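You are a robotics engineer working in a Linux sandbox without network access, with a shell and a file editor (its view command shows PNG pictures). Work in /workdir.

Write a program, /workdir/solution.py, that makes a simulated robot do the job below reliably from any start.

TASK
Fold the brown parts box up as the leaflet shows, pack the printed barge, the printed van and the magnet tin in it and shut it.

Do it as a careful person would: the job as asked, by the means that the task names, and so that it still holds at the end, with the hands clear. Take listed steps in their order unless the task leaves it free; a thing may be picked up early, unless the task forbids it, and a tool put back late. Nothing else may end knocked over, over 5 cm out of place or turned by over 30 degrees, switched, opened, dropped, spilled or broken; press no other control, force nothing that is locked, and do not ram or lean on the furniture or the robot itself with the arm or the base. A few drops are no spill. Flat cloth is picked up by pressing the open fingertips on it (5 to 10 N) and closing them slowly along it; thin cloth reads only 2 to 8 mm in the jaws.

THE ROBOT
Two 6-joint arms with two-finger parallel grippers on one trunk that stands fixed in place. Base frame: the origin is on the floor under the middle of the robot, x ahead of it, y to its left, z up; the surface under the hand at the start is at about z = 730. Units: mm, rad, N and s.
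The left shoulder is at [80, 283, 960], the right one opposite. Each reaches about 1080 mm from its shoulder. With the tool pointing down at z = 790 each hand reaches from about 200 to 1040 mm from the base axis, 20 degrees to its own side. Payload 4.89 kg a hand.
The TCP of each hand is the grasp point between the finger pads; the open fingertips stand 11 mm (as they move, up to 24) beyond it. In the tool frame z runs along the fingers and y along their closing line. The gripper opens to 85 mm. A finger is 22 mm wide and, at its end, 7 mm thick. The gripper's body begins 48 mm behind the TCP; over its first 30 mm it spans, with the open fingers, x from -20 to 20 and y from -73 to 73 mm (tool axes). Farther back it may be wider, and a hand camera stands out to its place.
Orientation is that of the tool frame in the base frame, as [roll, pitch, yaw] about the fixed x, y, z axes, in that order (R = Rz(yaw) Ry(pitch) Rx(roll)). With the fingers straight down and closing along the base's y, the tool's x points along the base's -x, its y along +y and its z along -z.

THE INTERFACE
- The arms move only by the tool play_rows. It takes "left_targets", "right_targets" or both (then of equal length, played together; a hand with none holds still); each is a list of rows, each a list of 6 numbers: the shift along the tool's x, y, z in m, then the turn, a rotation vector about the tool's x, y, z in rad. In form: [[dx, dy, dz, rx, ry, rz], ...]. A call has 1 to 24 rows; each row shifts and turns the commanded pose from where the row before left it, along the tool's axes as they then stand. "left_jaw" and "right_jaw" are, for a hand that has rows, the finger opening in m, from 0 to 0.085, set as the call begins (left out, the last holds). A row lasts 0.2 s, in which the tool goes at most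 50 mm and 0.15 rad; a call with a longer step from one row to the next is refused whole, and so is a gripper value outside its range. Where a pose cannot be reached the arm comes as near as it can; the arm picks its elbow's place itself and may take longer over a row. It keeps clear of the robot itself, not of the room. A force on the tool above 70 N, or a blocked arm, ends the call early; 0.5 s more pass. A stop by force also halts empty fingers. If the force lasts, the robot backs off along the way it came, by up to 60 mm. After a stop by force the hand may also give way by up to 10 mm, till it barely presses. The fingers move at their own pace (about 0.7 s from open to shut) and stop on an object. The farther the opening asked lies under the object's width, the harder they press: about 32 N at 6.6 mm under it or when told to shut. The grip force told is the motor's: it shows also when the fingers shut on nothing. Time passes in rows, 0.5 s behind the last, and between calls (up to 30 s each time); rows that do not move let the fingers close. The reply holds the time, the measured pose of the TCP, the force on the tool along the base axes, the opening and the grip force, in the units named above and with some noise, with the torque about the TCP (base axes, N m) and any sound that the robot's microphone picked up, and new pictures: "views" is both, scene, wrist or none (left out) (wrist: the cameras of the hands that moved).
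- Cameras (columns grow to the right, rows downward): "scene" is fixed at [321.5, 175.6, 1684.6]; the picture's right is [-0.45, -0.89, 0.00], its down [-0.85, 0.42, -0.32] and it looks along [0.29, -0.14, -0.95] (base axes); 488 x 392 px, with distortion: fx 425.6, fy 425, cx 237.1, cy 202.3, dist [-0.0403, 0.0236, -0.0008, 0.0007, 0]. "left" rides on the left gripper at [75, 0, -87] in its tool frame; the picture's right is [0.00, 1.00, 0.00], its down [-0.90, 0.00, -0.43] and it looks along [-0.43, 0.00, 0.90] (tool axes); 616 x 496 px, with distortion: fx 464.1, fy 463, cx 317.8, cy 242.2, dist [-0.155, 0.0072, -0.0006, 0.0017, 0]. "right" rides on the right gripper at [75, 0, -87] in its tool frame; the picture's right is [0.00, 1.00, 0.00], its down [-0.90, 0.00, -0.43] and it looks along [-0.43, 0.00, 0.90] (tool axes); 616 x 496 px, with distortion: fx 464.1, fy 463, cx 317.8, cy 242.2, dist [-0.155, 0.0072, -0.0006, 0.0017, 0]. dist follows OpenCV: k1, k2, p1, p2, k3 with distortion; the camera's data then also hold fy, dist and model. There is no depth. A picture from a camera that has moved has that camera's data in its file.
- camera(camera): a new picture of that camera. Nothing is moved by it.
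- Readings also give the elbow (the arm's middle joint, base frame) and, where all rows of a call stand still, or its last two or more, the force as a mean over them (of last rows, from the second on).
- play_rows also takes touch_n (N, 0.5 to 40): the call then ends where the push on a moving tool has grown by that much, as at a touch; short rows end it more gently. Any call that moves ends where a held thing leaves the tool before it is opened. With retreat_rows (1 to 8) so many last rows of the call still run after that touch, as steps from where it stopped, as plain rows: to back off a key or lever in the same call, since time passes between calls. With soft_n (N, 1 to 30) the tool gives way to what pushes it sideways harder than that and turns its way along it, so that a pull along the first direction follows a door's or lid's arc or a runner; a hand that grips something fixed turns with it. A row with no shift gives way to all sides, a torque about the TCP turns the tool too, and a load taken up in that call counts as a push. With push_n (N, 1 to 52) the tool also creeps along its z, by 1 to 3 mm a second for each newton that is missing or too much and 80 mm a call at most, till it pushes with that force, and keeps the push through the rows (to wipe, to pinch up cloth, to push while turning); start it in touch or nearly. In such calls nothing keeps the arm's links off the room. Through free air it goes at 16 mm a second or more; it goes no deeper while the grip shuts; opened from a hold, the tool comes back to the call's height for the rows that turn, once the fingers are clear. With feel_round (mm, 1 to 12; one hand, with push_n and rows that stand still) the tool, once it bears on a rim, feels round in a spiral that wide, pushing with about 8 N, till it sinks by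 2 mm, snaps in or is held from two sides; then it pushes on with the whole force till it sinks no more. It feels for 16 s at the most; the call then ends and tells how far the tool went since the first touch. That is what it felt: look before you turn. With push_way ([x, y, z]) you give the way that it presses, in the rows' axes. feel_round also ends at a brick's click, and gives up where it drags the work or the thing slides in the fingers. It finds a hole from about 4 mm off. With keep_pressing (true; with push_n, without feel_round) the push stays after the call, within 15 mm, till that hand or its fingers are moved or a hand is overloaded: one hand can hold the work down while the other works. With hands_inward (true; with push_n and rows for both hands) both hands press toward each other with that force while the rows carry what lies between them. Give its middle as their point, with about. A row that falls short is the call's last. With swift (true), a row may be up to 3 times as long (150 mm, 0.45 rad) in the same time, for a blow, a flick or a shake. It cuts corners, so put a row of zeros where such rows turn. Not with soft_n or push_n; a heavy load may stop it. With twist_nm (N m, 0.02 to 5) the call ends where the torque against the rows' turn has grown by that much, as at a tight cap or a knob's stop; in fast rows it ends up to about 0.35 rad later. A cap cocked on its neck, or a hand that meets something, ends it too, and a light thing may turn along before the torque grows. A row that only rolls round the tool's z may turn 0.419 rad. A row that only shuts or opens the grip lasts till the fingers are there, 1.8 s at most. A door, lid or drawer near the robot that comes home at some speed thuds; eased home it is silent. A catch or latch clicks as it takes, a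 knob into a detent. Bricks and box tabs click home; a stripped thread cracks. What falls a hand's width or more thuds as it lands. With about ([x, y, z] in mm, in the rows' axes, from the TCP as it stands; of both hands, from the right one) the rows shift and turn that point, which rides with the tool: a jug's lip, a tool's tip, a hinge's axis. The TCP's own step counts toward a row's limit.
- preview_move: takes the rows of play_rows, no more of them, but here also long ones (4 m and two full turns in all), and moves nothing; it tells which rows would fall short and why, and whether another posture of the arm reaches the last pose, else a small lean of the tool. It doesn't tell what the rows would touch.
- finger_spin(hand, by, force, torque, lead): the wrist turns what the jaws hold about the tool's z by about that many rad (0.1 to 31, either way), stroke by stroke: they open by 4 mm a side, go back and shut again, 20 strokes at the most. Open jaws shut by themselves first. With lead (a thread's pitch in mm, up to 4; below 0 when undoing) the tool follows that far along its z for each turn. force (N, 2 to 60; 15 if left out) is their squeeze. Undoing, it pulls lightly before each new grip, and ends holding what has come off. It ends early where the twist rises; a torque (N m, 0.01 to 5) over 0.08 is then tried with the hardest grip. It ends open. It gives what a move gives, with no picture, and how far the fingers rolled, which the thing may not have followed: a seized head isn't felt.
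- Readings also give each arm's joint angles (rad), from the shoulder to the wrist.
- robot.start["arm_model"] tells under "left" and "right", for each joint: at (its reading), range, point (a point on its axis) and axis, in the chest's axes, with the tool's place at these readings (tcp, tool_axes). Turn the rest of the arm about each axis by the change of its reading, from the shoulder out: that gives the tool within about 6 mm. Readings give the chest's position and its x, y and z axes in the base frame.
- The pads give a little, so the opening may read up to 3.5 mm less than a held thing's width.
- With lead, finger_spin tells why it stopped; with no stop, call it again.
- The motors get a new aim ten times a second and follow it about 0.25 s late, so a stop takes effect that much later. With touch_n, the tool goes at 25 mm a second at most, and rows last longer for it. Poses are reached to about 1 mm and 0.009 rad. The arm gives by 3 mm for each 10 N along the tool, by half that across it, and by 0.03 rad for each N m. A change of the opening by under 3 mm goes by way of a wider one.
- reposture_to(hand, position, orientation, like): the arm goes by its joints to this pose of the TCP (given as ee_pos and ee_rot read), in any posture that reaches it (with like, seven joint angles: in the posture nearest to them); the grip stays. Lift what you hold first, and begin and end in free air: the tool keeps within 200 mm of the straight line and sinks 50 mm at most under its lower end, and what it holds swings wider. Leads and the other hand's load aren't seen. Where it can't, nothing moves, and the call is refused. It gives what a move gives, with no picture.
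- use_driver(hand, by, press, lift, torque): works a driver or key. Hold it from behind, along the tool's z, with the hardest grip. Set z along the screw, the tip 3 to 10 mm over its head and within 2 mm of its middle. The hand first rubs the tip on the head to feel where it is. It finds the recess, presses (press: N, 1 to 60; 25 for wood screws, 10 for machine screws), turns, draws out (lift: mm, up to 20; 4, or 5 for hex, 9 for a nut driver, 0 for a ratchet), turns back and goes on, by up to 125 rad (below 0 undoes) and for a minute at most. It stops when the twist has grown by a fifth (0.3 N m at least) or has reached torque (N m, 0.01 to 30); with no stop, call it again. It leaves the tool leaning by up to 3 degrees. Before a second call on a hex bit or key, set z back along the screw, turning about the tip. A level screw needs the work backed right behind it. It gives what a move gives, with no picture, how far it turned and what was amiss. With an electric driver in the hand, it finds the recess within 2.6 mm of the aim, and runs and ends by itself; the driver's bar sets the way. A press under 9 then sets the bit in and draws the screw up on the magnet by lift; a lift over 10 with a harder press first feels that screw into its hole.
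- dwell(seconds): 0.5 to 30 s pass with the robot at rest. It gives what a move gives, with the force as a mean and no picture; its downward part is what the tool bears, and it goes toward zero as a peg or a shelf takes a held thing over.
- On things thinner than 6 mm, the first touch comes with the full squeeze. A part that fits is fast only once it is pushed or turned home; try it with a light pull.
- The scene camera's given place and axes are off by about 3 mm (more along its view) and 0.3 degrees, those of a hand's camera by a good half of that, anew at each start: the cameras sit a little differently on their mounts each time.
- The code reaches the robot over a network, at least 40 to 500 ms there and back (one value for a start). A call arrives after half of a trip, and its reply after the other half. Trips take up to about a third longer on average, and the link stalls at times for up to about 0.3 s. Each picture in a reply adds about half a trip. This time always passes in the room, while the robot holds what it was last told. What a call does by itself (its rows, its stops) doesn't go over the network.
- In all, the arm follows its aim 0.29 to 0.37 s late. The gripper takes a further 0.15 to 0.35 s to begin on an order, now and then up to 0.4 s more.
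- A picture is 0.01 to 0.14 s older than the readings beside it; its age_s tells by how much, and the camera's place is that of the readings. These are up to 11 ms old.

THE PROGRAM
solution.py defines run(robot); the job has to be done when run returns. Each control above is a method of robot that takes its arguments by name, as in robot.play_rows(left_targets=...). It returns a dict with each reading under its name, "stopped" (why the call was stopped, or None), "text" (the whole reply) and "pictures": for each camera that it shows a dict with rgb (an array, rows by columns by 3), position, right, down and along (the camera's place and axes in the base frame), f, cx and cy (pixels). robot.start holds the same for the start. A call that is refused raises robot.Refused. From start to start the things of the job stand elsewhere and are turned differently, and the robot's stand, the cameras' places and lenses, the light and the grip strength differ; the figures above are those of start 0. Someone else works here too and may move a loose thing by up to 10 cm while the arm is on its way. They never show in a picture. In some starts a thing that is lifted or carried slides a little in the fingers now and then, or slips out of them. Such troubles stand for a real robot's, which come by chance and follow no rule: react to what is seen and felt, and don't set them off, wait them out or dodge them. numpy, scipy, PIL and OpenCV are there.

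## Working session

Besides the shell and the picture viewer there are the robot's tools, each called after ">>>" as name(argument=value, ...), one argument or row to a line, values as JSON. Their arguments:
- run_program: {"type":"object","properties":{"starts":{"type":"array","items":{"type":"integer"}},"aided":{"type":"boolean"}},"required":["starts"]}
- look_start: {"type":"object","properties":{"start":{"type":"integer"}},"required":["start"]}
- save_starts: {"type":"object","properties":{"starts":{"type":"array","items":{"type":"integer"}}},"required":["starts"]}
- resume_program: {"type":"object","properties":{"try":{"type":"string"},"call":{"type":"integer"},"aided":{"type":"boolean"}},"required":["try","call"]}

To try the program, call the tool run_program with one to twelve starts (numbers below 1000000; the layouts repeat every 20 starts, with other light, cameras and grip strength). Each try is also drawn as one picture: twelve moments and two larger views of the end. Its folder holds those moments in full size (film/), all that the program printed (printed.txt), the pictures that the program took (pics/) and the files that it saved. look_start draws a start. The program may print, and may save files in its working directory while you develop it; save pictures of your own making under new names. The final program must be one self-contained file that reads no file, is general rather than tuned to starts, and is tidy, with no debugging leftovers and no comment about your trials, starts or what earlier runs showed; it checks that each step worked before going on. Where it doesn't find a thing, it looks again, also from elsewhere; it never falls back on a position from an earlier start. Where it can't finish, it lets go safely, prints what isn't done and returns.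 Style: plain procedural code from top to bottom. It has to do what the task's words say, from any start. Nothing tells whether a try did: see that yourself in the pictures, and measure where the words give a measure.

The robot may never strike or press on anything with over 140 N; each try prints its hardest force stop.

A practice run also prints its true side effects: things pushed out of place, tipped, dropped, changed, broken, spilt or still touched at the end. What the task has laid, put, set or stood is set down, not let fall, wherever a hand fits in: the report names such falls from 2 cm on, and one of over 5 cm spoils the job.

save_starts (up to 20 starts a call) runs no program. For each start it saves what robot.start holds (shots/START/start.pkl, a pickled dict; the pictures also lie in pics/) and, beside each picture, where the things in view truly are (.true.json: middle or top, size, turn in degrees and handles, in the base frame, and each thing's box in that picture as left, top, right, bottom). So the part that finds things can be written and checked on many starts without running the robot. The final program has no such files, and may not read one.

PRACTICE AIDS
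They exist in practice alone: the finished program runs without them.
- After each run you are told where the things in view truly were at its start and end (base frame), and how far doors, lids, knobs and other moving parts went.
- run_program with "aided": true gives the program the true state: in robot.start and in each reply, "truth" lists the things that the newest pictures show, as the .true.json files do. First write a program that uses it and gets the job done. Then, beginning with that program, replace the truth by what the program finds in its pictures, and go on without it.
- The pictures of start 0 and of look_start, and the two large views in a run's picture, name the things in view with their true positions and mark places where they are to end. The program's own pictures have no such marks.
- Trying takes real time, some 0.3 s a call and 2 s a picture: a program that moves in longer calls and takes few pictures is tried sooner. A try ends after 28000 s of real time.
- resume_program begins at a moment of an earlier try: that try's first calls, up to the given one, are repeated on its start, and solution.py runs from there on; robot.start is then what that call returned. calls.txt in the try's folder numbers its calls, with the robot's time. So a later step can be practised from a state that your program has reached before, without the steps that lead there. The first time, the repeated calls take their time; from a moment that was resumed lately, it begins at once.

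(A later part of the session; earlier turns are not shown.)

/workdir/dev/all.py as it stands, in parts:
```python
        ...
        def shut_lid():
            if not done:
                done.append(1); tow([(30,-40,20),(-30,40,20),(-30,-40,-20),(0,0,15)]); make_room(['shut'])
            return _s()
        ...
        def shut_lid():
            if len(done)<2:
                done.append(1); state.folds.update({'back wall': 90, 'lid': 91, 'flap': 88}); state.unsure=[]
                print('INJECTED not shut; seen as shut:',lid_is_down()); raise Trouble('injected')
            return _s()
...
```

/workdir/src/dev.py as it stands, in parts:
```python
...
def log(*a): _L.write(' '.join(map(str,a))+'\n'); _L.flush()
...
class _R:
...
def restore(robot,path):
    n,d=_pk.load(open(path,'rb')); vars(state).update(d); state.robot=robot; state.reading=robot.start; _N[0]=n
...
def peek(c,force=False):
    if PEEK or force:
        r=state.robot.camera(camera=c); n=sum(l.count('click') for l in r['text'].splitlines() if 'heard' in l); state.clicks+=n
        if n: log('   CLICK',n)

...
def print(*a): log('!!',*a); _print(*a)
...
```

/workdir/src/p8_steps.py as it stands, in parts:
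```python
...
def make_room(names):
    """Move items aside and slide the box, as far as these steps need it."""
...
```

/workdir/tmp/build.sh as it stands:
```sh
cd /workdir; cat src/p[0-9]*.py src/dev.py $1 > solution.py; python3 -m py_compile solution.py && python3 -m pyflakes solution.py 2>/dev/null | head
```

```bash
cd /workdir; cat > tmp/sh1.py <<'E'
import glob,re,numpy as np
np.set_printoptions(suppress=True,precision=1,linewidth=200)
for f in sorted(glob.glob('/workdir/runs/05[679]_*/log.txt')):
    L=open(f).read().split('\n'); rows=[]; pre=''
    for i,l in enumerate(L):
        if 'CAM' in l and 'begin<shut_lid' in l:
            rows=[]; pre=' '.join(w for w in l.split() if w.split('=')[0] in('llw','rlw','ls','rs','lf'))
            s=[x for x in L[i:i+5] if 'SEE' in x][0]; p=[x for x in L[i:i+5] if 'fit' in x][0]
            a=np.radians(float(p[p.find('[')+1:p.find(']')].split()[2]))
            try: e=np.array(s[s.find('[')+1:s.find(']')].split(),float); e=(e[0]*np.cos(a)+e[1]*np.sin(a),-e[0]*np.sin(a)+e[1]*np.cos(a),float(s.split()[-1]))
            except: e=(0,0,0)
        m=re.match(r'\d+ \d+s shut_lid \w \[(.*?)\] F\[(.*?)\]',l)
        if m: rows.append((np.array(m.group(1).split(),float),np.array(m.group(2).split(),float)))
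        if 'CAM' in l and 'lid_is_down' in l and len(rows)>=4:
            fit=[x.split()[1] for x in L[i:i+4] if x.startswith('   fit')]
            print(f[14:27],np.array(e),'tuck%.1f'%rows[-4][1][1],'low',rows[-3][1],'press',rows[-2][1],'z%.0f'%rows[-2][0][2],' '.join(w for w in l.split() if w.split('=')[0] in('llw','rlw','l','bw','lf')),'|',pre,fit); rows=[]
E
python3 tmp/sh1.py; ls runs/059_start146/film
```

```text
056_start115/ [ 1.3 -0.8 -0.4] tuck-4.5 low [-0.   2.9  7.8] press [0.1 0.2 2. ] z74 bw=87 llw=96 l=92 lf=87 rlw=98 | ls=91 lf=49 rlw=98 rs=91 ['0.96']
056_start63/l [-1.6  2.7 -0.8] tuck-2.6 low [-0.1  2.5 10.4] press [-0.1  0.8  3.4] z75 bw=87 l=90 lf=89 rlw=97 | ls=90 lf=50 rs=90 ['0.95']
056_start72/l [ 1.1  1.1 -0.2] tuck-2.5 low [-0.5  1.6  8. ] press [-0.8  0.7  2.4] z72 bw=87 l=94 lf=86 rlw=97 | ls=90 lf=49 rs=91 ['0.95']
056_start73/l [0.6 2.  0. ] tuck-3.2 low [-1.4  1.9  7.8] press [0.8 1.2 2.6] z74 bw=87 llw=96 l=93 lf=87 | ls=91 lf=50 rs=91 ['0.96']
056_start75/l [-1.6  3.9 -0.7] tuck-3.5 low [-0.1  2.7  8.9] press [0.9 1.3 3.4] z73 bw=87 llw=96 l=92 lf=87 | ls=90 lf=51 rs=90 ['0.96']
056_start77/l [ 2.1  4.7 -0.2] tuck-3.0 low [-2.4  4.8 11.9] press [0.2 1.3 1.9] z73 bw=87 llw=96 l=93 lf=87 | ls=91 lf=50 rs=91 ['0.96']
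056_start79/l [ 1.5 -0.4 -0.5] tuck-3.3 low [1.3 3.6 7.2] press [-0.8  1.4  2.7] z75 bw=87 l=91 lf=88 rlw=97 | ls=90 lf=50 rs=90 ['0.95']
056_start93/l [-1.3  2.3 -0.4] tuck-2.8 low [-0.5  1.9 10.4] press [0.8 1.9 2.8] z72 bw=87 llw=96 l=95 lf=85 | ls=90 lf=51 rs=91 ['0.93']
056_start95/l [ 1.3 -1.5 -0.6] tuck-4.4 low [-0.1  2.2  8.6] press [0.2 1.1 1.8] z74 bw=87 llw=97 l=92 lf=87 rlw=96 | ls=91 lf=50 rlw=96 rs=91 ['0.95']
057_start101/ [-0.9  0.3  0.5] tuck-1.5 low [-0.   1.6  8. ] press [-0.3  0.4  1.3] z74 bw=87 llw=98 l=92 lf=88 rlw=98 | ls=91 lf=54 rlw=98 rs=91 ['0.96']
057_start103/ [-3.9  1.1 -0.8] tuck-0.9 low [1.4 2.  8.1] press [-0.1  2.6  5.7] z76 bw=87 l=87 lf=91 rlw=90 | ls=90 lf=66 rs=90 ['0.96']
057_start104/ [-3.9  1.1 -0.8] tuck-4.0 low [-0.9  2.9  8.2] press [-0.3  0.7  0.6] z74 bw=87 llw=96 l=94 lf=86 |  ['0.96']
057_start106/ [ 0.3 -0.6 -0.9] tuck-2.9 low [-1.9  3.3  6.9] press [0.5 0.9 1.9] z72 bw=87 llw=96 l=95 lf=84 rlw=96 | ls=90 lf=50 rlw=96 rs=90 ['0.96']
057_start110/ [0.4 1.4 0.3] tuck-2.9 low [-2.9  3.5 10.2] press [-1.2  0.5  1. ] z74 bw=87 llw=94 l=93 lf=86 | ls=91 lf=51 rs=90 ['0.96']
057_start113/ [0.9 0.5 0.5] tuck-2.7 low [-0.1  2.3  7.8] press [0.2 0.1 2.2] z73 bw=87 llw=96 l=93 lf=86 | ls=92 lf=53 rs=92 ['0.95']
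057_start116/ [ 2.1 -0.4  0.1] tuck-2.8 low [-1.6  2.1  7.7] press [0.7 0.7 3. ] z74 bw=87 l=93 lf=86 rlw=96 | ls=90 lf=50 rs=90 ['0.95']
057_start118/ [-1.2  1.2  0.5] tuck-3.8 low [0.2 0.7 0.9] press [ 0.1 -0.1  0.3] z73 bw=50 llw=80 l=25 lf=54 rlw=96 | ls=90 lf=52 rs=90 ['0.23', '0.28']
057_start118/ [-1.7  1.7  0.8] tuck0.0 low [0.1 6.2 6.1] press [ 0.2 -0.5  1. ] z74 bw=37 llw=79 l=18 lf=46 rlw=96 | ls=90 lf=54 rs=90 ['0.62', '0.12']
057_start119/ [-1.2 -1.   1.1] tuck-2.7 low [-0.3  4.7 10.1] press [0.9 1.1 2.2] z73 bw=87 l=93 lf=86 rlw=97 | ls=90 lf=51 rs=90 ['0.96']
057_start122/ [-0.7 -0.8 -0.1] tuck-2.6 low [-1.2  2.3  8. ] press [-1.2  0.8  3.1] z74 bw=87 llw=97 l=93 lf=87 rlw=97 | llw=97 ls=91 lf=52 rs=91 ['0.95']
057_start138/ [ 1.  -2.2 -0.5] tuck-2.7 low [-0.3  2.1  6.1] press [0.6 0.9 1.1] z74 bw=87 l=92 lf=87 rlw=96 | ls=90 lf=52 rs=90 ['0.96']
059_start103/ [-3.1  2.4  0.1] tuck-3.2 low [1.2 2.8 7.2] press [-0.5 -0.5  2.8] z75 bw=87 llw=96 l=90 lf=88 | ls=90 lf=52 rs=90 ['0.96']
059_start118/ [-0.   2.5  0.4] tuck-3.3 low [-1.1  2.1  8.2] press [-1.   0.5  2.7] z74 bw=87 l=92 lf=88 rlw=95 | ls=90 lf=49 rs=90 ['0.96']
059_start122/ [-0.7 -0.5  0. ] tuck-2.3 low [0.1 2.3 8.2] press [0.2 0.5 2.8] z74 bw=87 l=92 lf=87 rlw=95 | ls=91 lf=50 rs=91 ['0.96']
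059_start143/ [ 1.9 -0.9 -0.1] tuck-3.2 low [-0.   2.5  8.2] press [-0.1  1.4  2.1] z73 bw=87 llw=96 l=93 lf=86 rlw=96 | ls=90 lf=51 rs=90 ['0.96']
059_start146/ [-0.2  2.6 -0.1] tuck-2.6 low [-0.6  2.9  7.6] press [-2.1  2.4  7.3] z77 bw=52 llw=94 l=48 lf=48 rlw=96 | ls=91 lf=49 rs=90 ['0.42', '0.63']
059_start153/ [-2.3  2.6 -0.2] tuck-3.6 low [-0.7  2.9  8. ] press [0.9 2.2 3. ] z74 bw=87 llw=96 l=92 lf=87 | ls=91 lf=50 rs=91 ['0.95']
059_start155/ [ 1.8  1.5 -0.3] tuck-2.5 low [-0.7  2.3  8.6] press [1.2 1.4 2.1] z74 bw=87 llw=96 l=92 lf=87 rlw=97 | llw=96 ls=91 lf=50 rs=91 ['0.96']
059_start158/ [ 2.5 -2.4 -0.1] tuck-2.0 low [1.8 5.1 9.4] press [-0.6 -0.1  2. ] z76 bw=87 l=90 lf=89 rlw=97 | ls=90 lf=51 rs=91 ['0.92']
059_start159/ [-0.4  1.5 -0.2] tuck-2.9 low [ 1.6  2.4 10. ] press [-0.8  1.4  3. ] z75 bw=87 l=91 lf=88 rlw=97 | ls=91 lf=50 rs=90 ['0.95']
00_0s.png
01_36s.png
02_73s.png
03_129s.png
04_186s.png
05_265s.png
06_375s.png
07_522s.png
08_685s.png
09_852s.png
10_999s.png
11_1054s.png
```

```bash
cd /workdir; cp -r src tmp/src_059; sed -n '/CHECKPOINT j10/,$p' runs/059_start135/log.txt | grep -v "fit \|CAM\|ITEMS\|SEE" | cut -c1-140 | head -30
cat > dev/s1.py <<'E'
def run(robot):
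    robot=_R(robot); restore(robot,'/workdir/runs/059_start146/ck_j12.pkl')
    global move, glide
    _m=move
    def move(*a,**k):
        r=_m(*a,**k)
        import sys
        if sys._getframe(1).f_code.co_name=='shut_lid' or sys._getframe(2).f_code.co_name=='glide' and sys._getframe(3).f_code.co_name=='shut_lid': peek('right',True)
        return r
    try:
        make_room(['shut']); shut_lid()
    except Exception: log(_tb.format_exc())
E
sh tmp/build.sh dev/s1.py; grep "CHECKPOINT j12" runs/059_start146/log.txt
```

```text
== CHECKPOINT j10 call 497
499 1312s retreat<glide<travel r [212.8 -11.  137.5] F[ 0.3  0.8 -1. ] op85.1 
501 1315s retreat<glide<pick r [213.7  -7.   88. ] F[ 0.   0.7 -0.2] op52.8 
502 1318s pick<shift_item<put_aside r [212.9  -8.3  25.6] F[ 0.1  0.5 -0.6] op52.8 
503 1321s pick<shift_item<put_aside r [212.9  -8.2  25.5] F[0.7 0.3 0.4] op30.4 
504 1324s retreat<glide<pick r [213.4  -8.6  91.5] F[ 0.4  0.1 -0.2] op30.4 
506 1326s retreat<glide<travel r [184.5  91.9  90.5] F[-0.4  1.1 -1.4] op30.4 
507 1330s set_down<shift_item<put_aside r [182.5  94.5  25.7] F[-0.1  1.1  1.1] op30.4 stopped in row 18 (right hand): the force on the tool
508 1332s set_down<shift_item<put_aside r [182.5  94.5  25.8] F[0.3 0.1 0.1] op39.2 
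509 1335s retreat<set_down<shift_item r [182.6  94.2 105.4] F[-0.4  0.1  0.7] op39.2 
511 1343s retreat<glide<travel r [-214.9 -398.7  321.1] F[-0.3 -0.3 -0.2] op39.2 
512 1344s retreat<glide<travel r [-215.  -398.6  321.2] F[ 0.4  0.2 -0.2] op39.2 
514 1350s retreat<glide<travel l [170.2 122.8 143.7] F[-0.5 -0.5  0.2] op85.0 
515 1351s retreat<glide<travel l [183.5  91.9 135.8] F[-0.9 -0.3  0.1] op85.0 
517 1354s retreat<glide<pick l [186.4  97.5  88.5] F[-0.3  0.3  0.8] op53.0 
518 1357s pick<shift_item<pack_next l [183.1  95.4  27.3] F[-0.1  0.3 -0.3] op53.0 
519 1360s pick<shift_item<pack_next l [183.   95.3  27.4] F[-0.6  0.9  0.6] op30.8 
520 1362s retreat<glide<pick l [183.2  95.1  93.4] F[ 0.3 -0.2  0.5] op30.8 
522 1364s retreat<glide<travel l [184.1  95.4  91.4] F[-0.2  0.2 -0.8] op30.8 
523 1368s set_down<shift_item<pack_next l [185.4  97.1  27.3] F[0.2 0.3 1.5] op30.8 stopped in row 18 (left hand): the force on the tool cha
524 1371s set_down<shift_item<pack_next l [185.4  97.1  27.3] F[-0.2  0.7 -0.4] op40.5 
525 1374s retreat<set_down<shift_item l [186.   97.5 106.2] F[-0.2  0.1 -0.2] op40.5 
!! pack: the left hand has no free way
526 1376s let_go l [186.   97.5 106.2] F[ 0.5 -0.2 -0.4] op54.4 
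527 1378s retreat<let_go l [184.3  98.8 187.1] F[-0.6  0.   1.7] op54.4  left hand out of reach, approached as far as the arm can: row 9 (ro
529 1384s retreat<glide<travel l [-145.2  845.1  311.8] F[-0.3  0.3 -0.6] op54.4 
530 1386s retreat<glide<travel l [-157.6  876.7  317.2] F[ 0.5  0.4 -0.2] op54.4 
533 1391s retreat<glide<travel r [ 29.8  44.2 270. ] F[ 0.2  0.4 -0.9] op84.6 
536 1403s retreat<glide<travel r [  19.1 -236.4  349.4] F[-0.6 -0.2  0. ] op84.6 
539 1410s retreat<glide<travel r [-210.8 -401.8  320.8] F[-0.4  0.5 -0.2] op84.6 
== CHECKPOINT j12 call 411
```

```bash
cd /workdir && wc -l src/p*.py && cat src/p1_base.py && cat src/p5*.py
```

```text
  150 src/p1_base.py
   87 src/p2_arm.py
  180 src/p3_vision.py
  111 src/p4_map.py
  163 src/p5_paths.py
  153 src/p6_plan.py
  430 src/p7_motion.py
  644 src/p8_steps.py
   97 src/p9_run.py
 2015 total
"""Fold the parts box, pack the barge, the van and the tin in it, and shut it.

Lengths are in mm, forces in N and angles in degrees.  A pose is a 4 x 4 matrix.  The box
frame lies on the table under the middle of the box's floor, x to its right, y toward its lid.
"""
from contextlib import suppress
from itertools import product
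from types import SimpleNamespace

import cv2
import numpy as np
from scipy.spatial import cKDTree
from scipy.spatial.transform import Rotation

HANDS = {'left': 1, 'right': -1}
OTHER = {'left': 'right', 'right': 'left'}
SIDES = {'right': 1, 'left': -1}
UP = np.array([0.0, 0.0, 1.0])
FRONT, BACK = (0, -1), (0, 1)
CARD = 3.0
TRIES = 6
MAP_MIDDLE, MAP_HALF = (600, -100), 800
CELL = 0.4  # map cells to the mm

# Each item: its length, width and height, then its middle and the heading of its length in the
# box, and whether the jaws close along its length.
ITEMS = {
    'van': ((48, 24, 19), (27, -16), 0, False),
    'barge': ((86, 31, 18), (-40, 4), 90, False),
    'tin': ((54, 40, 17), (27, 26), 0, True),
}


def both_halves(points):
    """An outline that is symmetric in x, from its right half."""
    return points + [(-x, y) for x, y in points[::-1]]


# Each panel of the flat blank: its parent, a point of its crease, the way out from it, its outline.
PANELS = {
    'floor': (None, None, None, both_halves([(81.5, -61.5), (81.5, 61.5)])),
    'front wall': ('floor', (0, -61.5), FRONT, both_halves([(83, -106.5), (83, -61.5)])),
    'wall top': ('front wall', (0, -106.5), FRONT, both_halves([(78.5, -113.2), (78.5, -106.5)])),
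    'inner wall': ('wall top', (0, -113.2), FRONT, both_halves(
        [(27, -156), (27, -159), (62, -159), (62, -156), (76, -156), (76, -113.2)])),
    'back wall': ('floor', (0, 61.5), BACK, both_halves([(83, 61.5), (83, 106.5)])),
    'lid': ('back wall', (0, 106.5), BACK, both_halves([(77, 106.5), (77, 219.6)])),
    'flap': ('lid', (0, 219.6), BACK, both_halves([(72, 219.6), (72, 240), (60, 257)])),
}
for _name, _sign in SIDES.items():
    for _panel, _parent, (_x, _y), (_dx, _dy), _outline in (
        ('side', 'floor', (81.5, 0), (1, 0), [(81.5, -58.5), (126.5, -58.5), (126.5, 58.5), (81.5, 58.5)]),
        ('front ear', _name + ' side', (104, -58.5), FRONT,
         [(84.5, -58.5), (84.5, -116), (115, -116), (124.5, -96), (124.5, -58.5)]),
        ('back ear', _name + ' side', (104, 58.5), BACK,
         [(84.5, 58.5), (84.5, 110.5), (115, 110.5), (124.5, 91), (124.5, 58.5)]),
        ('wing', 'lid', (77, 176), (1, 0),
         [(77, 113), (93, 119), (102, 131), (114.5, 153), (114.5, 199), (77, 213)]),
    ):
        PANELS[f'{_name} {_panel}'] = (
            _parent, (_sign * _x, _y), (_sign * _dx, _dy), [(_sign * x, y) for x, y in _outline])

LOCKED_FRONT = {'front wall': 89, 'wall top': 86, 'inner wall': 93}
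SPRUNG_FRONT = {'front wall': 50, 'wall top': 45, 'inner wall': 55}

state = SimpleNamespace()


class Trouble(Exception):
    """A step could not be done."""


# ------------------------------------------------------------------------------------ geometry

def unit(vector):
    vector = np.asarray(vector, float)
    return vector / np.linalg.norm(vector, axis=-1, keepdims=True)


def heading(angle):
    return np.array([np.cos(np.radians(angle)), np.sin(np.radians(angle))])


def bearing(vector):
    return np.degrees(np.arctan2(vector[1], vector[0]))


def wrapped(angle, period=360):
    return (angle + period / 2) % period - period / 2


def level(xy, z=0.0):
    return np.array([xy[0], xy[1], z], float)


def pose(position, axes):
    matrix = np.eye(4)
    matrix[:3, :3], matrix[:3, 3] = axes, position
    return matrix


def shifted(poses, offset):
    return pose(offset, np.eye(3)) @ poses


def raised(poses, height):
    return shifted(poses, UP * height)


def backed(poses, distance):
    return poses @ pose(-UP * distance, np.eye(3))


def carried(frame, points):
    return np.asarray(points, float) @ frame[:3, :3].T + frame[:3, 3]


def table_frame(place):
    """The frame on the table at a place (x, y, heading)."""
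    cos, sin = heading(place[2])
    return pose(level(place, state.table), [[cos, -sin, 0], [sin, cos, 0], [0, 0, 1]])


def tool_axes(out, lean=0.0):
    """Fingers down, the camera toward `out`, and the wrist leaning that way."""
    out = unit(level(out))
    cos, sin = heading(lean)
    x, z = out * cos - UP * sin, -out * sin - UP * cos
    return np.column_stack([x, np.cross(z, x), z])


def tip_depth(opening):
    """How far the fingertips stand beyond the TCP."""
    return np.sqrt(57.15 ** 2 - (opening / 2 - 4.9) ** 2) - 32.05


def box_faces(folds):
    """Both faces of every panel in the box frame, for the given crease angles."""
    frames, faces = {}, {}
    for name, (parent, crease, out, outline) in PANELS.items():
        frames[name] = frames.get(parent, np.eye(4))
        if folds.get(name):
            turn = cv2.Rodrigues(np.array([out[1], -out[0], 0]) * np.radians(folds[name]))[0]
            pivot = level(crease, CARD / 2)
            frames[name] = frames[name] @ pose(pivot - turn @ pivot, turn)
        corners = [(x, y, z) for z in (0, CARD) for x, y in outline]
        faces[name] = carried(frames[name], corners).reshape(2, -1, 3)
    return faces


# ------------------------------------------------------------------- tool paths in the box frame

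FLOOR_EDGE = 61.5
WALL = 45.0
LID = 114.6
TAB = 36


def fingers(crease, out, point, lean=0.0, corner=-1):
    """Shut fingers, narrow side to the box, with the tip's inner (-1) or outer (+1) corner at a
    point given as (outward, upward) from a crease."""
    axes = tool_axes(out, lean)
    where = level(crease, CARD / 2) + level(out) * point[0] + UP * point[1]
    return pose(where - axes @ (10 * corner, 0, 23), axes)


def at_front(point, lean, corner=-1):
    return fingers((0, -FLOOR_EDGE), FRONT, point, lean, corner)


def at_back(point, lean, corner=-1):
    return fingers((0, FLOOR_EDGE), BACK, point, lean, corner)


def behind(angle, distance):
    """Where the tip's corner is when it bears on the outer face of a panel raised to this angle."""
    return distance * heading(angle) - 2.5 * heading(angle + 90)


def on_lid(wall, lid, distance):
    return WALL * heading(wall) + behind(wall + lid, distance)


def sweep_path(crease, out, length, top, lean=20, depth=11):
    """Get under a panel that stands off the table, and fold it over to `top`."""
    path = []
    for angle in np.linspace(15, top, int((top - 15) / 7) + 2):
        tilt = max(0, min(np.interp(angle, [25, 60], [lean - 10, lean]), 174 - angle))
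        if angle < 90 - tilt:
            point = (length * heading(angle) - 1.5 * heading(angle + 90)
                     - depth * heading(90 - tilt) + heading(-tilt))
        else:
            point = behind(angle, length - depth)
        lowest = 20 * np.sin(np.radians(tilt)) + 3.5
        if angle < 57 and point[1] < lowest:
            point = point + (lowest - point[1]) * np.array([np.tan(np.radians(tilt)), 1])
        path.append(fingers(crease, out, point, tilt))
    return np.array([shifted(path[0], level(out) * 8)] + path)


def ear_path(side, end):
    """Swing an ear of a raised side inward, far enough that it springs back to square."""
    crease = np.array([side * 84.5, end * 58.5, 16])
    tip = np.array([(a * x, b * y, 0) for x, y in ((11, 6.5), (7, 12)) for a in (1, -1) for b in (1, -1)])
    path = []
    for angle in np.linspace(-60, 162, 25):
        axes = tool_axes((side, 0), np.interp(angle, [90, 150], [10, -2]))
        cos, sin = heading(angle)
        along, normal = np.array([-side * sin, end * cos, 0]), np.array([-side * cos, -end * sin, 0])
        where = crease + 38 * along - normal * (1.5 + (tip @ axes.T @ normal).max())
        path.append(pose(where - 24 * axes[:, 2], axes))


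def inner_wall_path():
    """Carry the front wall up by its inner wall, then roll that over the ears and down inside."""
    carry = (((98, 11), 10), ((90, 11), 10), ((84, 22), 10), ((75, 36), 10), ((58, 54), 10), ((38, 69), 10),
             ((17, 76), 8), ((-7, 73), 4), ((-27, 62), 0), ((-35, 54), 0))
    roll = ((-17, 47), (-17, 40), (-20, 34), (-23, 27), (-24, 18), (-25, 11))
    return np.array([at_front(point, lean) for point, lean in carry] + [at_front(point, 0, 1) for point in roll])


def at_inner_wall(point):
    return at_front(point, -7, 1)


def astride_tab(way, point=(1.5, 6), lean=0, width=10):
    """Jaws across the front wall at a tab, the outer fingertip at a point (outward, upward) from its crease."""
    tilt = Rotation.from_euler('x', lean, degrees=True).as_matrix()
    tip = np.array([TAB * way, -FLOOR_EDGE - point[0], CARD / 2 + point[1]])
    return pose(tip + tilt @ (0, width / 2, tip_depth(width)), tilt @ tool_axes((way, 0)))


def holding(tip, out, lean=30):
    axes = tool_axes(out, lean)
    return pose(np.array(tip, float) - 24 * axes[:, 2], axes)


def approach(hold):
    return raised(backed(hold, 50), 15)


def wall_top_holds(way):
    """Ways to press on the top of the front wall, leaning away from the hand that holds its inner wall."""
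    return np.array([fingers((-68 * way, -56.5), heading(90 + 90 * way + turn), (0, 61), lean, 1)
                     for turn in (0, 25, -25, 45, -45) for lean in (40, 50)])


def holds_at(point, away):
    """Ways to pin the flat card at a point, leaning more or less away from the other hand."""
    return np.array([holding(level(point, CARD + 11), heading(bearing(away) + turn))
                     for turn in (0, 30, -30, 60, -60)])


GATHER_FRONT = (((1, 20), 45, 65), ((1, 21), 43, 52), ((1, 22), 30, 42), ((1, 22), 15, 34), ((1, 19), 3, 27),
                ((1, 12), 0, 20), ((1.5, 6), 0, 16))
WALL_HOLD = holding((0, -52.5, 62), FRONT, 45)
WALL_GRIPS = [holding((0, -57, 28), (way, 0), lean) for lean in (0, 20, -20) for way in (1, -1)]
RAISE_BACK_WALL = np.array(
    [*sweep_path((0, FLOOR_EDGE + WALL), BACK, LID, 66, lean=38, depth=14)]
    + [at_back(on_lid(*place), lean) for place, lean in (
        ((0, 70, 50), 38), ((0, 72, 20), 40), ((5, 65, 20), 40), ((20, 52, 24), 38), ((40, 45, 30), 34),
        ((60, 42, 36), 30), ((80, 42, 43), 30), ((92, 44, 50), 30))])
LEAVE_BACK_WALL = np.array([at_back(on_lid(*place), 30) for place in ((70, 35, 40), (45, 25, 35), (30, 20, 30))])
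BRING_LID = np.array(
    [at_back(on_lid(*place), 30) for place in (
        (35, 30, 25), (45, 35, 25), (55, 42, 25), (65, 48, 25), (75, 52, 25), (86, 54, 27), (89, 56, 40),
        (89, 57, 62))])
TUCK_FLAP = np.array([at_front((-FLOOR_EDGE - y, z - CARD / 2), 6)
                      for y, z in ((-85, 84), (-72, 82), (-66, 75), (-58, 64), (-49, 53))])
LEAVE_FLAP = np.array([at_front((18, 58), 6), at_front((38, 88), 30)])
LOWER_LID = np.array([at_back(on_lid(89, lid, 42), 30, 1) for lid in (63, 69, 75, 81)])
PRESS_LID = np.array([at_back(on_lid(89, lid, distance), 30, 1) for lid, distance in ((87, 44), (92, 50))])


def step(out, holds, footing, *ways):
    """What the planner needs to know of a step: the way out, the holder's choices, the points where
    the worker needs the table, and for each way to do it the worker's paths."""
    return SimpleNamespace(out=out, holds=holds, footing=footing,
                           ways=[np.concatenate([[*path[::3], path[-1]] for path in paths]) for paths in ways])


def side_step(side):
    crease, out = (81.5 * side, 0), (side, 0)
    paths = [[fingers(crease, out, (WALL + 6, 0))], sweep_path(crease, out, WALL, 160),
             ear_path(side, -1), ear_path(side, 1), [raised(ear_path(side, end)[0], 55) for end in (-1, 1)]]
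    return step(out, holds_at((-18 * side, 0), (-side, 0)), [(145 * side, 0)], paths)


def wing_step(side):
    crease, out = (77 * side, 176), (side, 0)
    paths = [[fingers(crease, out, (43.5, 0))], sweep_path(crease, out, 37.5, 170, depth=9)]
    return step(out, holds_at((-14 * side, 162), (-side, 0)), [(133 * side, 176)], paths)


STEPS = {
    'right side': side_step(1),
    'left side': side_step(-1),
    'front': step(FRONT, holds_at((0, 44), BACK), [(0, -171)], *[
        [[at_front((100, 0), 0)], inner_wall_path(), [at_inner_wall((-19, 11))], [astride_tab(way)]]
        for way in (1, -1)]),
    'half-raised front': step(FRONT, holds_at((0, 44), BACK), [], *[
        [[backed(astride_tab(way, (46, 20), 45, 80), 50)], [astride_tab(way, *place) for place in GATHER_FRONT]]
        for way in (1, -1)]),
    'right wing': wing_step(1),
    'left wing': wing_step(-1),
    'flap': step(BACK, holds_at((0, 145), FRONT), [(0, 275)], [[at_back((202, 0), 0)], [at_back((176, 34), 0)]]),
    'lid': step(BACK, WALL_HOLD[None], [(0, 275)],
                [[at_back((205, 5), 0)], [backed(RAISE_BACK_WALL[0], 30)], RAISE_BACK_WALL, BRING_LID, PRESS_LID]),
    'shut': step(BACK, WALL_HOLD[None], [], [[backed(BRING_LID[0], 60)], BRING_LID, PRESS_LID]),
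}
```

```bash
cd /workdir && cat src/p7*.py
```

```text
# -------------------------------------------------------------------------------------- motion

def apart(first, second):
    """The shift and the turn (a rotation vector in the first pose's axes) between two poses."""
    return second[:3, 3] - first[:3, 3], Rotation.from_matrix(first[:3, :3].T @ second[:3, :3]).as_rotvec()


def row_between(first, second):
    shift, turn = apart(first, second)
    return np.r_[first[:3, :3].T @ shift / 1000, turn].tolist()


def split_rows(paths, stride):
    """Cut the hands' paths into rows of equal number, with the pose that each row ends at."""
    rows, reached = {hand: [] for hand in paths}, {hand: [state.aim[hand]] for hand in paths}
    for targets in zip(*paths.values()):
        gaps = {hand: apart(reached[hand][-1], target) for hand, target in zip(paths, targets)}
        count = 1 + int(max(max(np.linalg.norm(shift) / stride, np.linalg.norm(turn) / 0.13)
                            for shift, turn in gaps.values()) - 1e-6)
        for hand, (shift, turn) in gaps.items():
            for _ in range(count):
                last = reached[hand][-1]
                axes = last[:3, :3] @ Rotation.from_rotvec(turn / count).as_matrix()
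                reached[hand].append(pose(last[:3, 3] + shift / count, axes))
                rows[hand].append(row_between(last, reached[hand][-1]))
    return rows, reached


def take_note(reply):
    """Keep a reply's readings, and count the clicks that were heard."""
    state.reading = reply
    state.clicks += sum(line.count('click') for line in reply['text'].splitlines() if 'heard' in line)


def play(paths, stride=40, jaw=None, **options):
    """Move the hands through their poses, `stride` mm a row; true if an asked-for touch ended it."""
    rows, reached = split_rows(paths, stride)
    count = len(next(iter(rows.values())))
    for first in range(0, count, 24):
        arguments = {hand + '_targets': rows[hand][first:first + 24] for hand in paths}
        if jaw is not None:
            arguments.update({hand + '_jaw': jaw / 1000 for hand in paths})
        try:
            take_note(state.robot.play_rows(**arguments, **options))
        except state.robot.Refused as refusal:
            raise Trouble(str(refusal))
        stopped, short = state.reading['stopped'], 'out of reach' in state.reading['text']
        for hand in paths:
            state.aim[hand] = measured(hand) if stopped or short else reached[hand][min(first + 24, count)]
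        if stopped and 'left the tool' in stopped:
            if state.load:
                raise Trouble(f'the {state.load} slipped out of the fingers')
            return play({hand: path[-1:] for hand, path in paths.items()}, stride, jaw, **options)
        if stopped and 'touch_n' not in options:
            raise Trouble(stopped)
        if stopped or short:
            return bool(stopped)
    return False


def move(hand, poses, stride=40, rest=0, **options):
    """Move one hand through poses and keep it at the last for `rest` rows."""
    poses = list(np.reshape(poses, (-1, 4, 4)))
    return play({hand: poses + poses[-1:] * rest}, stride, **options)


def nudge(hand, offset, stride=40, **options):
    return move(hand, shifted(state.aim[hand], offset), stride, **options)


def retreat(hand, poses, stride=15, **options):
    """A move that ends in free air, where the arm's small offset and the force's zero are taken anew."""
    move(hand, poses, stride, rest=3, **options)
    state.aim[hand], state.zero[hand] = measured(hand), np.array(state.reading[hand + '_force'])


def glide(hand, poses, stride=40, **options):
    """A move through free air that has to arrive."""
    retreat(hand, poses, stride, **options)
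    if np.linalg.norm(apart(state.aim[hand], np.reshape(poses, (-1, 4, 4))[-1])[0]) > 20:
        raise Trouble(f'the {hand} arm fell short')


def wait(seconds):
    take_note(state.robot.dwell(seconds=seconds))


def box_way(direction):
    """A direction of the box frame in the base frame."""
    return table_frame(state.box)[:3, :3] @ direction


def force(hand, direction):
    """The force on a hand along a direction of the box frame."""
    return (state.reading[hand + '_force'] - state.zero[hand]) @ box_way(direction)


def opening(hand):
    return state.reading[hand + '_opening']


def placed(poses):
    """Poses of the box frame in the base frame."""
    return table_frame(state.box) @ poses


def blend(hand, start, end):
    """Poses from one to the other, with the wrist spinning the way that keeps it inside its range."""
    spins = arm_joints(hand, np.array([start, end])).spin
    tilt = np.degrees(np.linalg.norm(end[:3, 2] - start[:3, 2]))
    count = 2 + int(max(np.linalg.norm(end[:3, 3] - start[:3, 3]) / 35, (abs(spins[1] - spins[0]) + tilt) / 6))
    poses = np.linspace(start, end, count)
    along = poses[:, :3, 2] = unit(poses[:, :3, 2])
    link = arm_joints(hand, poses).link
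    cos, sin = heading(np.linspace(*spins, count))[:, :, None]
    poses[:, :3, 0] = -link * cos - np.cross(along, link) * sin
    poses[:, :3, 1] = np.cross(along, poses[:, :3, 0])
    return poses[1:]


def things(without=None):
    """Point clouds of all that a hand must keep clear of."""
    points = [item_points(name, place) for name, place in state.items.items() if name != without]
    if state.box is not None:
        points.append(carried(table_frame(state.box), box_points(state.folds)))
    return [state.scenery] + ([cKDTree(np.concatenate(points))] if points else [])


def routes(hand, start, end):
    """Waypoints worth trying between two poses, the plainest first."""
    def above(point, height):
        return raised(point, max(0, state.table + height - point[2, 3]))

    yield [start, end]
    if state.load:
        for angle in (-90, -45, -135, 0, 180):
            via = pose(level(state.box[:2] + 170 * heading(state.box[2] + angle), start[2, 3]), end[:3, :3])
            if on_map(state.room, via[:3, 3]) > 10:
                yield [start, via, end]
    for height in (130, 220, 310):
        yield [start, above(start, height), above(end, height), end]
    yield [start, backed(start, 60), backed(end, 80), end]
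    for height, (x, y) in product((220, 310), ((0, 130), (-130, 130), (-130, 0), (-130, 260), (0, 260), (130, 130))):
        aside = (x, y * HANDS[hand], 0)
        first, last = above(start, height), above(end, height)
        yield [start, first, shifted(first, aside), shifted(last, aside), last, end]
        yield [start, shifted(first, aside), shifted(last, aside), backed(end, 80), end]


def within_reach(hand, path):
    """Whether the robot itself expects to follow a path that begins at the hand's aim."""
    poses = path[np.linspace(0, len(path) - 1, min(len(path), 25)).round().astype(int)]
    rows = [row_between(first, second) for first, second in zip(poses, poses[1:])]
    try:
        return 'fall short' not in state.robot.preview_move(**{hand + '_targets': rows})['text']
    except state.robot.Refused:
        return False


def best_route(hand, target, jaw=None):
    """Poses that take a hand to a target, and by how much they keep clear of all things.

    A route may begin and end with less room than is wanted on the way.
    """
    start, obstacles, other = state.aim[hand], things(state.load), spheres_now(OTHER[hand])
    width = np.clip(max(opening(hand), jaw or 0), 0, 85)
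    options = []
    for route in routes(hand, start, target):
        legs = [blend(hand, a, b) for a, b in zip(route, route[1:]) if not np.allclose(a, b)]
        path = np.concatenate([start[None], *legs, target[None]])
        from_things = cloud_gap(*arm_spheres(hand, path, width)[:2], obstacles)
        room = np.array([from_things, np.minimum(from_things, clearance(hand, path, width, other=other))])
        steps = np.arange(len(path))
        wanted = np.minimum(room[:, :1] + steps, room[:, -1:] + steps[::-1]) - 2
        margin = (room - np.minimum(wanted, 25 if state.load else 12)).min()
        sound = margin >= -12 and within_reach(hand, path)
        options.append(SimpleNamespace(path=path[1:], margin=margin, sound=sound))
        if sound and margin >= 0:
            break
    return max(options, key=lambda option: (option.sound, option.margin))


def travel(hand, target, jaw=None):
    """Take a hand to a pose through free air."""
    route = best_route(hand, target, jaw)
    if route.margin < -12:
        raise Trouble(f'the {hand} hand has no free way')
    glide(hand, route.path, jaw=jaw)


def park(hand):
    """Take a hand out of the way, to its own side."""
    for x, y in ((310, 480), (230, 660), (110, 780)):
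        spot = np.array([x, y * HANDS[hand]])
        if state.box is None or np.linalg.norm(spot - state.box[:2]) > 430:
            break
    target = pose(level(spot, state.table + 320), tool_axes((60, 420 * HANDS[hand]) - spot))
    if np.linalg.norm(apart(state.aim[hand], target)[0]) > 20:
        travel(hand, target)


def park_both():
    for hand in HANDS:
        park(hand)


def withdraw(hand, height=70):
    """Lift a hand straight off the work."""
    retreat(hand, raised(state.aim[hand], height))


def pin(hand, hold, push=25):
    """Press the box down with shut fingers, from a pose just over it, and keep pressing."""
    travel(hand, approach(hold), jaw=0)
    if move(hand, hold, 10, touch_n=5):
        raise Trouble('the box is not where it was seen')
    state.pinning = hand
    move(hand, state.aim[hand], rest=2, push_n=push, push_way=(-hold[2, :3]).tolist(), keep_pressing=True)
    if not 2 < hold[2, 3] - measured(hand)[2, 3] < 22:
        raise Trouble('the box is not where it was seen')


def unpin():
    """Lift the hand that pins the box.  Its aim has crept well under where it stands."""
    hand, state.pinning = state.pinning, None
    if hand:
        state.aim[hand][:3, 3] = measured(hand)[:3, 3]
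        retreat(hand, raised(state.aim[hand], state.reading[hand + '_force'][2] / 2 + 12), 40)


# ------------------------------------------------------------------------------------- looking

def take_picture(name):
    picture = dict(state.robot.camera(camera=name)['pictures'][name], name=name)
    picture['position'] = picture['position'] + state.mounts[name] @ camera_axes(picture)
    picture['arms'] = []
    for hand in HANDS:
        centres, radii, _ = spheres_now(hand)
        in_view = FINGER_SPHERES if hand == name and opening(hand) > 60 else slice(None)
        picture['arms'] += zip(centres[0, in_view], radii[in_view] + 3)
    return picture


def look_from(hand, poses, jaw=0):
    """Take a hand's picture from the first of these poses that it can take."""
    room = clearance(hand, np.array(poses), jaw, things(), spheres_now(OTHER[hand]))
    if room.max() < 0:
        raise Trouble(f'the {hand} hand cannot look there')
    travel(hand, poses[np.argmax(np.minimum(room, 10))], jaw)
    return take_picture(hand)


def overhead(hand, spot, height):
    """Poses with the camera looking straight down on a spot or short of it, the handiest first."""
    found = []
    for short in (0, 70, 140):
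        above = level(spot[:2] + short * unit((60, 420 * HANDS[hand]) - spot[:2]), state.table + height)
        poses = np.array([pose(above - axes @ (75, 0, -87), axes)
                          for axes in (tool_axes(heading(angle), -25) for angle in range(0, 360, 30))])
        found += list(poses[np.argsort(abs(arm_joints(hand, poses).spin))])
    return found


def look_down(hand, spot, height):
    park(OTHER[hand])
    return look_from(hand, overhead(hand, np.array(spot, float), height), 85)


def nearer_hand(spot):
    return 'left' if spot[1] > 0 else 'right'


def box_point(point):
    return carried(table_frame(state.box), level(point))


def move_box(place):
    """Note a new place of the box, and with it of all that is packed."""
    for name in state.packed:
        shift = table_frame(place) @ np.linalg.inv(table_frame(state.box))
        x, y, _ = carried(shift, level(state.items[name]))
        state.items[name] = np.array([x, y, state.items[name][2] + place[2] - state.box[2]])
    state.box = place


def see_box(picture, loose=()):
    """Find the box in a picture, near where it was or else anywhere; true if it was found."""
    loose = loose or state.unsure
    sure, fair = (0.55, 0.45) if picture['name'] == 'scene' else (0.8, 0.6)
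    fits = [] if state.box is None else [fit_box(picture, state.box, state.folds, loose)]
    if not fits or fits[0].agreement < sure:
        middle, half = (MAP_MIDDLE, 550) if state.box is None else (state.box, 200)
        fits += [fit_box(picture, place, state.folds, loose) for place in search_box(picture, middle, half)
                 if not state.folds or abs(wrapped(place[2] - state.box[2])) < 90]
    best = max(fits, key=lambda fit: fit.agreement)
    if best.agreement < fair:
        return False
    move_box(best.place)
    state.folds, state.colours[picture['name']] = best.folds, best.colour
    return True


def inspect(loose=(), focus=(0, 40)):
    """Look at the box from above, with the other hand out of the way, and return the picture."""
    hand = nearer_hand(state.box)
    for hand, height in ((hand, 380), (OTHER[hand], 460)):
        picture = look_down(hand, box_point(focus), height)
        if see_box(picture, loose):
            note_items(picture, list(state.items), state.box, 330, 0.6)
            return picture
    raise Trouble('the box is not to be seen')


def confirm(creases, focus=(0, 40), slack=15):
    """See that these creases have stayed as they were folded."""
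    folded = {name: state.folds[name] for name in creases}
    inspect(creases, focus)
    for name, angle in folded.items():
        if state.folds[name] < angle - slack:
            raise Trouble(f'the {name} did not stay folded')
    state.folds.update(folded)


def lid_is_down():
    """Look at the box aslant, from where a lid that stood ajar would show against the bare table."""
    hand = nearer_hand(state.box)
    park(OTHER[hand])
    views = []
    for angle in sorted((0, 180, 30, 150, 60, 120, 90),
                        key=lambda angle: -min(on_map(state.room, box_point((0, -50) - 150 * heading(angle))), 45)):
        axes = tool_axes(heading(angle), 20)
        views.append(pose(level(230 * heading(angle), 260) - axes @ (75, 0, -87), axes))
    picture = look_from(hand, placed(np.array(views)), 85)
    if not see_box(picture):
        return False
    view = top_view(picture, state.box, 270, 1.0)
    shut, ajar = (silhouette(view, state.box, {**state.folds, 'lid': angle}) for angle in (90, 80))
    return card_evidence(view, state.colours[hand])[ajar & ~grown(shut, 4)].mean() < 0


def set_camera_right(picture, shift):
    """Correct a camera's place by this shift, in this picture and in all later ones."""
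    state.mounts[picture['name']] = state.mounts[picture['name']] + camera_axes(picture) @ shift
    picture['position'] = picture['position'] + shift


def true_to_size(picture):
    """Correct a camera's place along its view, so that the flat blank shows at its true size."""
    shifts = np.arange(-14, 15, 2)[:, None] * camera_axes(picture)[2]
    fits = np.array([fit_box(dict(picture, position=picture['position'] + shift), state.box, {}).agreement
                     for shift in shifts])
    if fits.max() > 0.7:
        set_camera_right(picture, np.average(shifts, 0, np.maximum(fits - fits.max() + 0.1, 0)))
    return picture


def calibrate():
    """Set the hands' cameras right by views of the blank from opposite sides; return the views."""
    hand = nearer_hand(state.box)
    for _ in range(3):
        pictures = [true_to_size(look_down(hand, box_point((0, 49)), 460))]
        across = state.aim[hand][:3, 0]
        poses = sorted(overhead(hand, box_point((0, 49)), 460), key=lambda view: round(view[:3, 0] @ across))
        pictures.append(true_to_size(look_from(hand, poses, 85)))
        pictures.append(true_to_size(look_down(OTHER[hand], box_point((0, 49)), 460)))
        places = [state.box[:2] for picture in pictures if see_box(picture)]
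        if len(places) == 3 and np.ptp(places, axis=0).max() < 14:
            first, second = (camera_axes(picture)[:2, :2].T for picture in pictures[:2])
            true_place = places[0] + first @ np.linalg.lstsq(first - second, places[1] - places[0], None)[0]
            set_camera_right(pictures[1], level(true_place - places[1]))
            set_camera_right(pictures[2], level(true_place - places[2]))
            state.box[:2] = true_place
            return pictures[1:]
    raise Trouble('the views of the box do not agree')


def survey():
    """Find the blank, set the cameras right by it, and map the table."""
    for hand in HANDS:
        glide(hand, raised(state.aim[hand], max(0, state.table + 320 - state.aim[hand][2, 3])), jaw=0)
        park(hand)
    spots = [(550, 0), (500, -300), (500, 300), (350, -150), (700, -150)]
    found = see_box(take_picture('scene'))
    while spots and not found:
        spot = spots.pop(0)
        found = see_box(look_down(nearer_hand(spot), spot, 520))
    if not found:
        raise Trouble('the box is not to be seen')
    pictures = calibrate()
    park_both()
    scene = take_picture('scene')
    place = state.box
    if see_box(scene) and np.linalg.norm(place[:2] - state.box[:2]) < 25:
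        set_camera_right(scene, level(place - state.box))
        state.box = place
    for picture in [*pictures, scene]:
        if picture['name'] in state.colours:
            add_to_map(picture)
    finish_map()
    return scene


def note_items(picture, names, middle, half, scale, least=0.62):
    """Note those of these items that the picture shows, and return their names."""
    found = find_items(picture, names, middle, half, scale, least) if picture['name'] in state.colours else {}
    state.items.update(found)
    return set(found)


def locate_items(names, scene=None):
    """Find these items on the table: with the scene camera, or else with the hands' cameras."""
    if scene is None:
        park_both()
        scene = take_picture('scene')
    missing = set(names) - note_items(scene, names, state.box, 620, 0.5)
    spots = [state.box[:2] + 270 * heading(angle) for angle in range(0, 360, 45)] + [state.box[:2]]
    spots.sort(key=lambda spot: -on_map(state.room, spot))
    for spot in [state.items[name][:2] for name in missing if name in state.items] + spots:
        if missing and on_map(distance_from(state.support), spot) < 40 * CELL:
            picture = look_down(nearer_hand(spot), spot, 460)
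            add_to_map(picture)
            finish_map()
            missing -= note_items(picture, missing, spot, 400, 0.7, 0.5)
    if missing:
        raise Trouble(f'the {" and the ".join(missing)} cannot be found')
    for name in names:
        state.bare |= map_disc(state.items[name], 45)
    finish_map()
```

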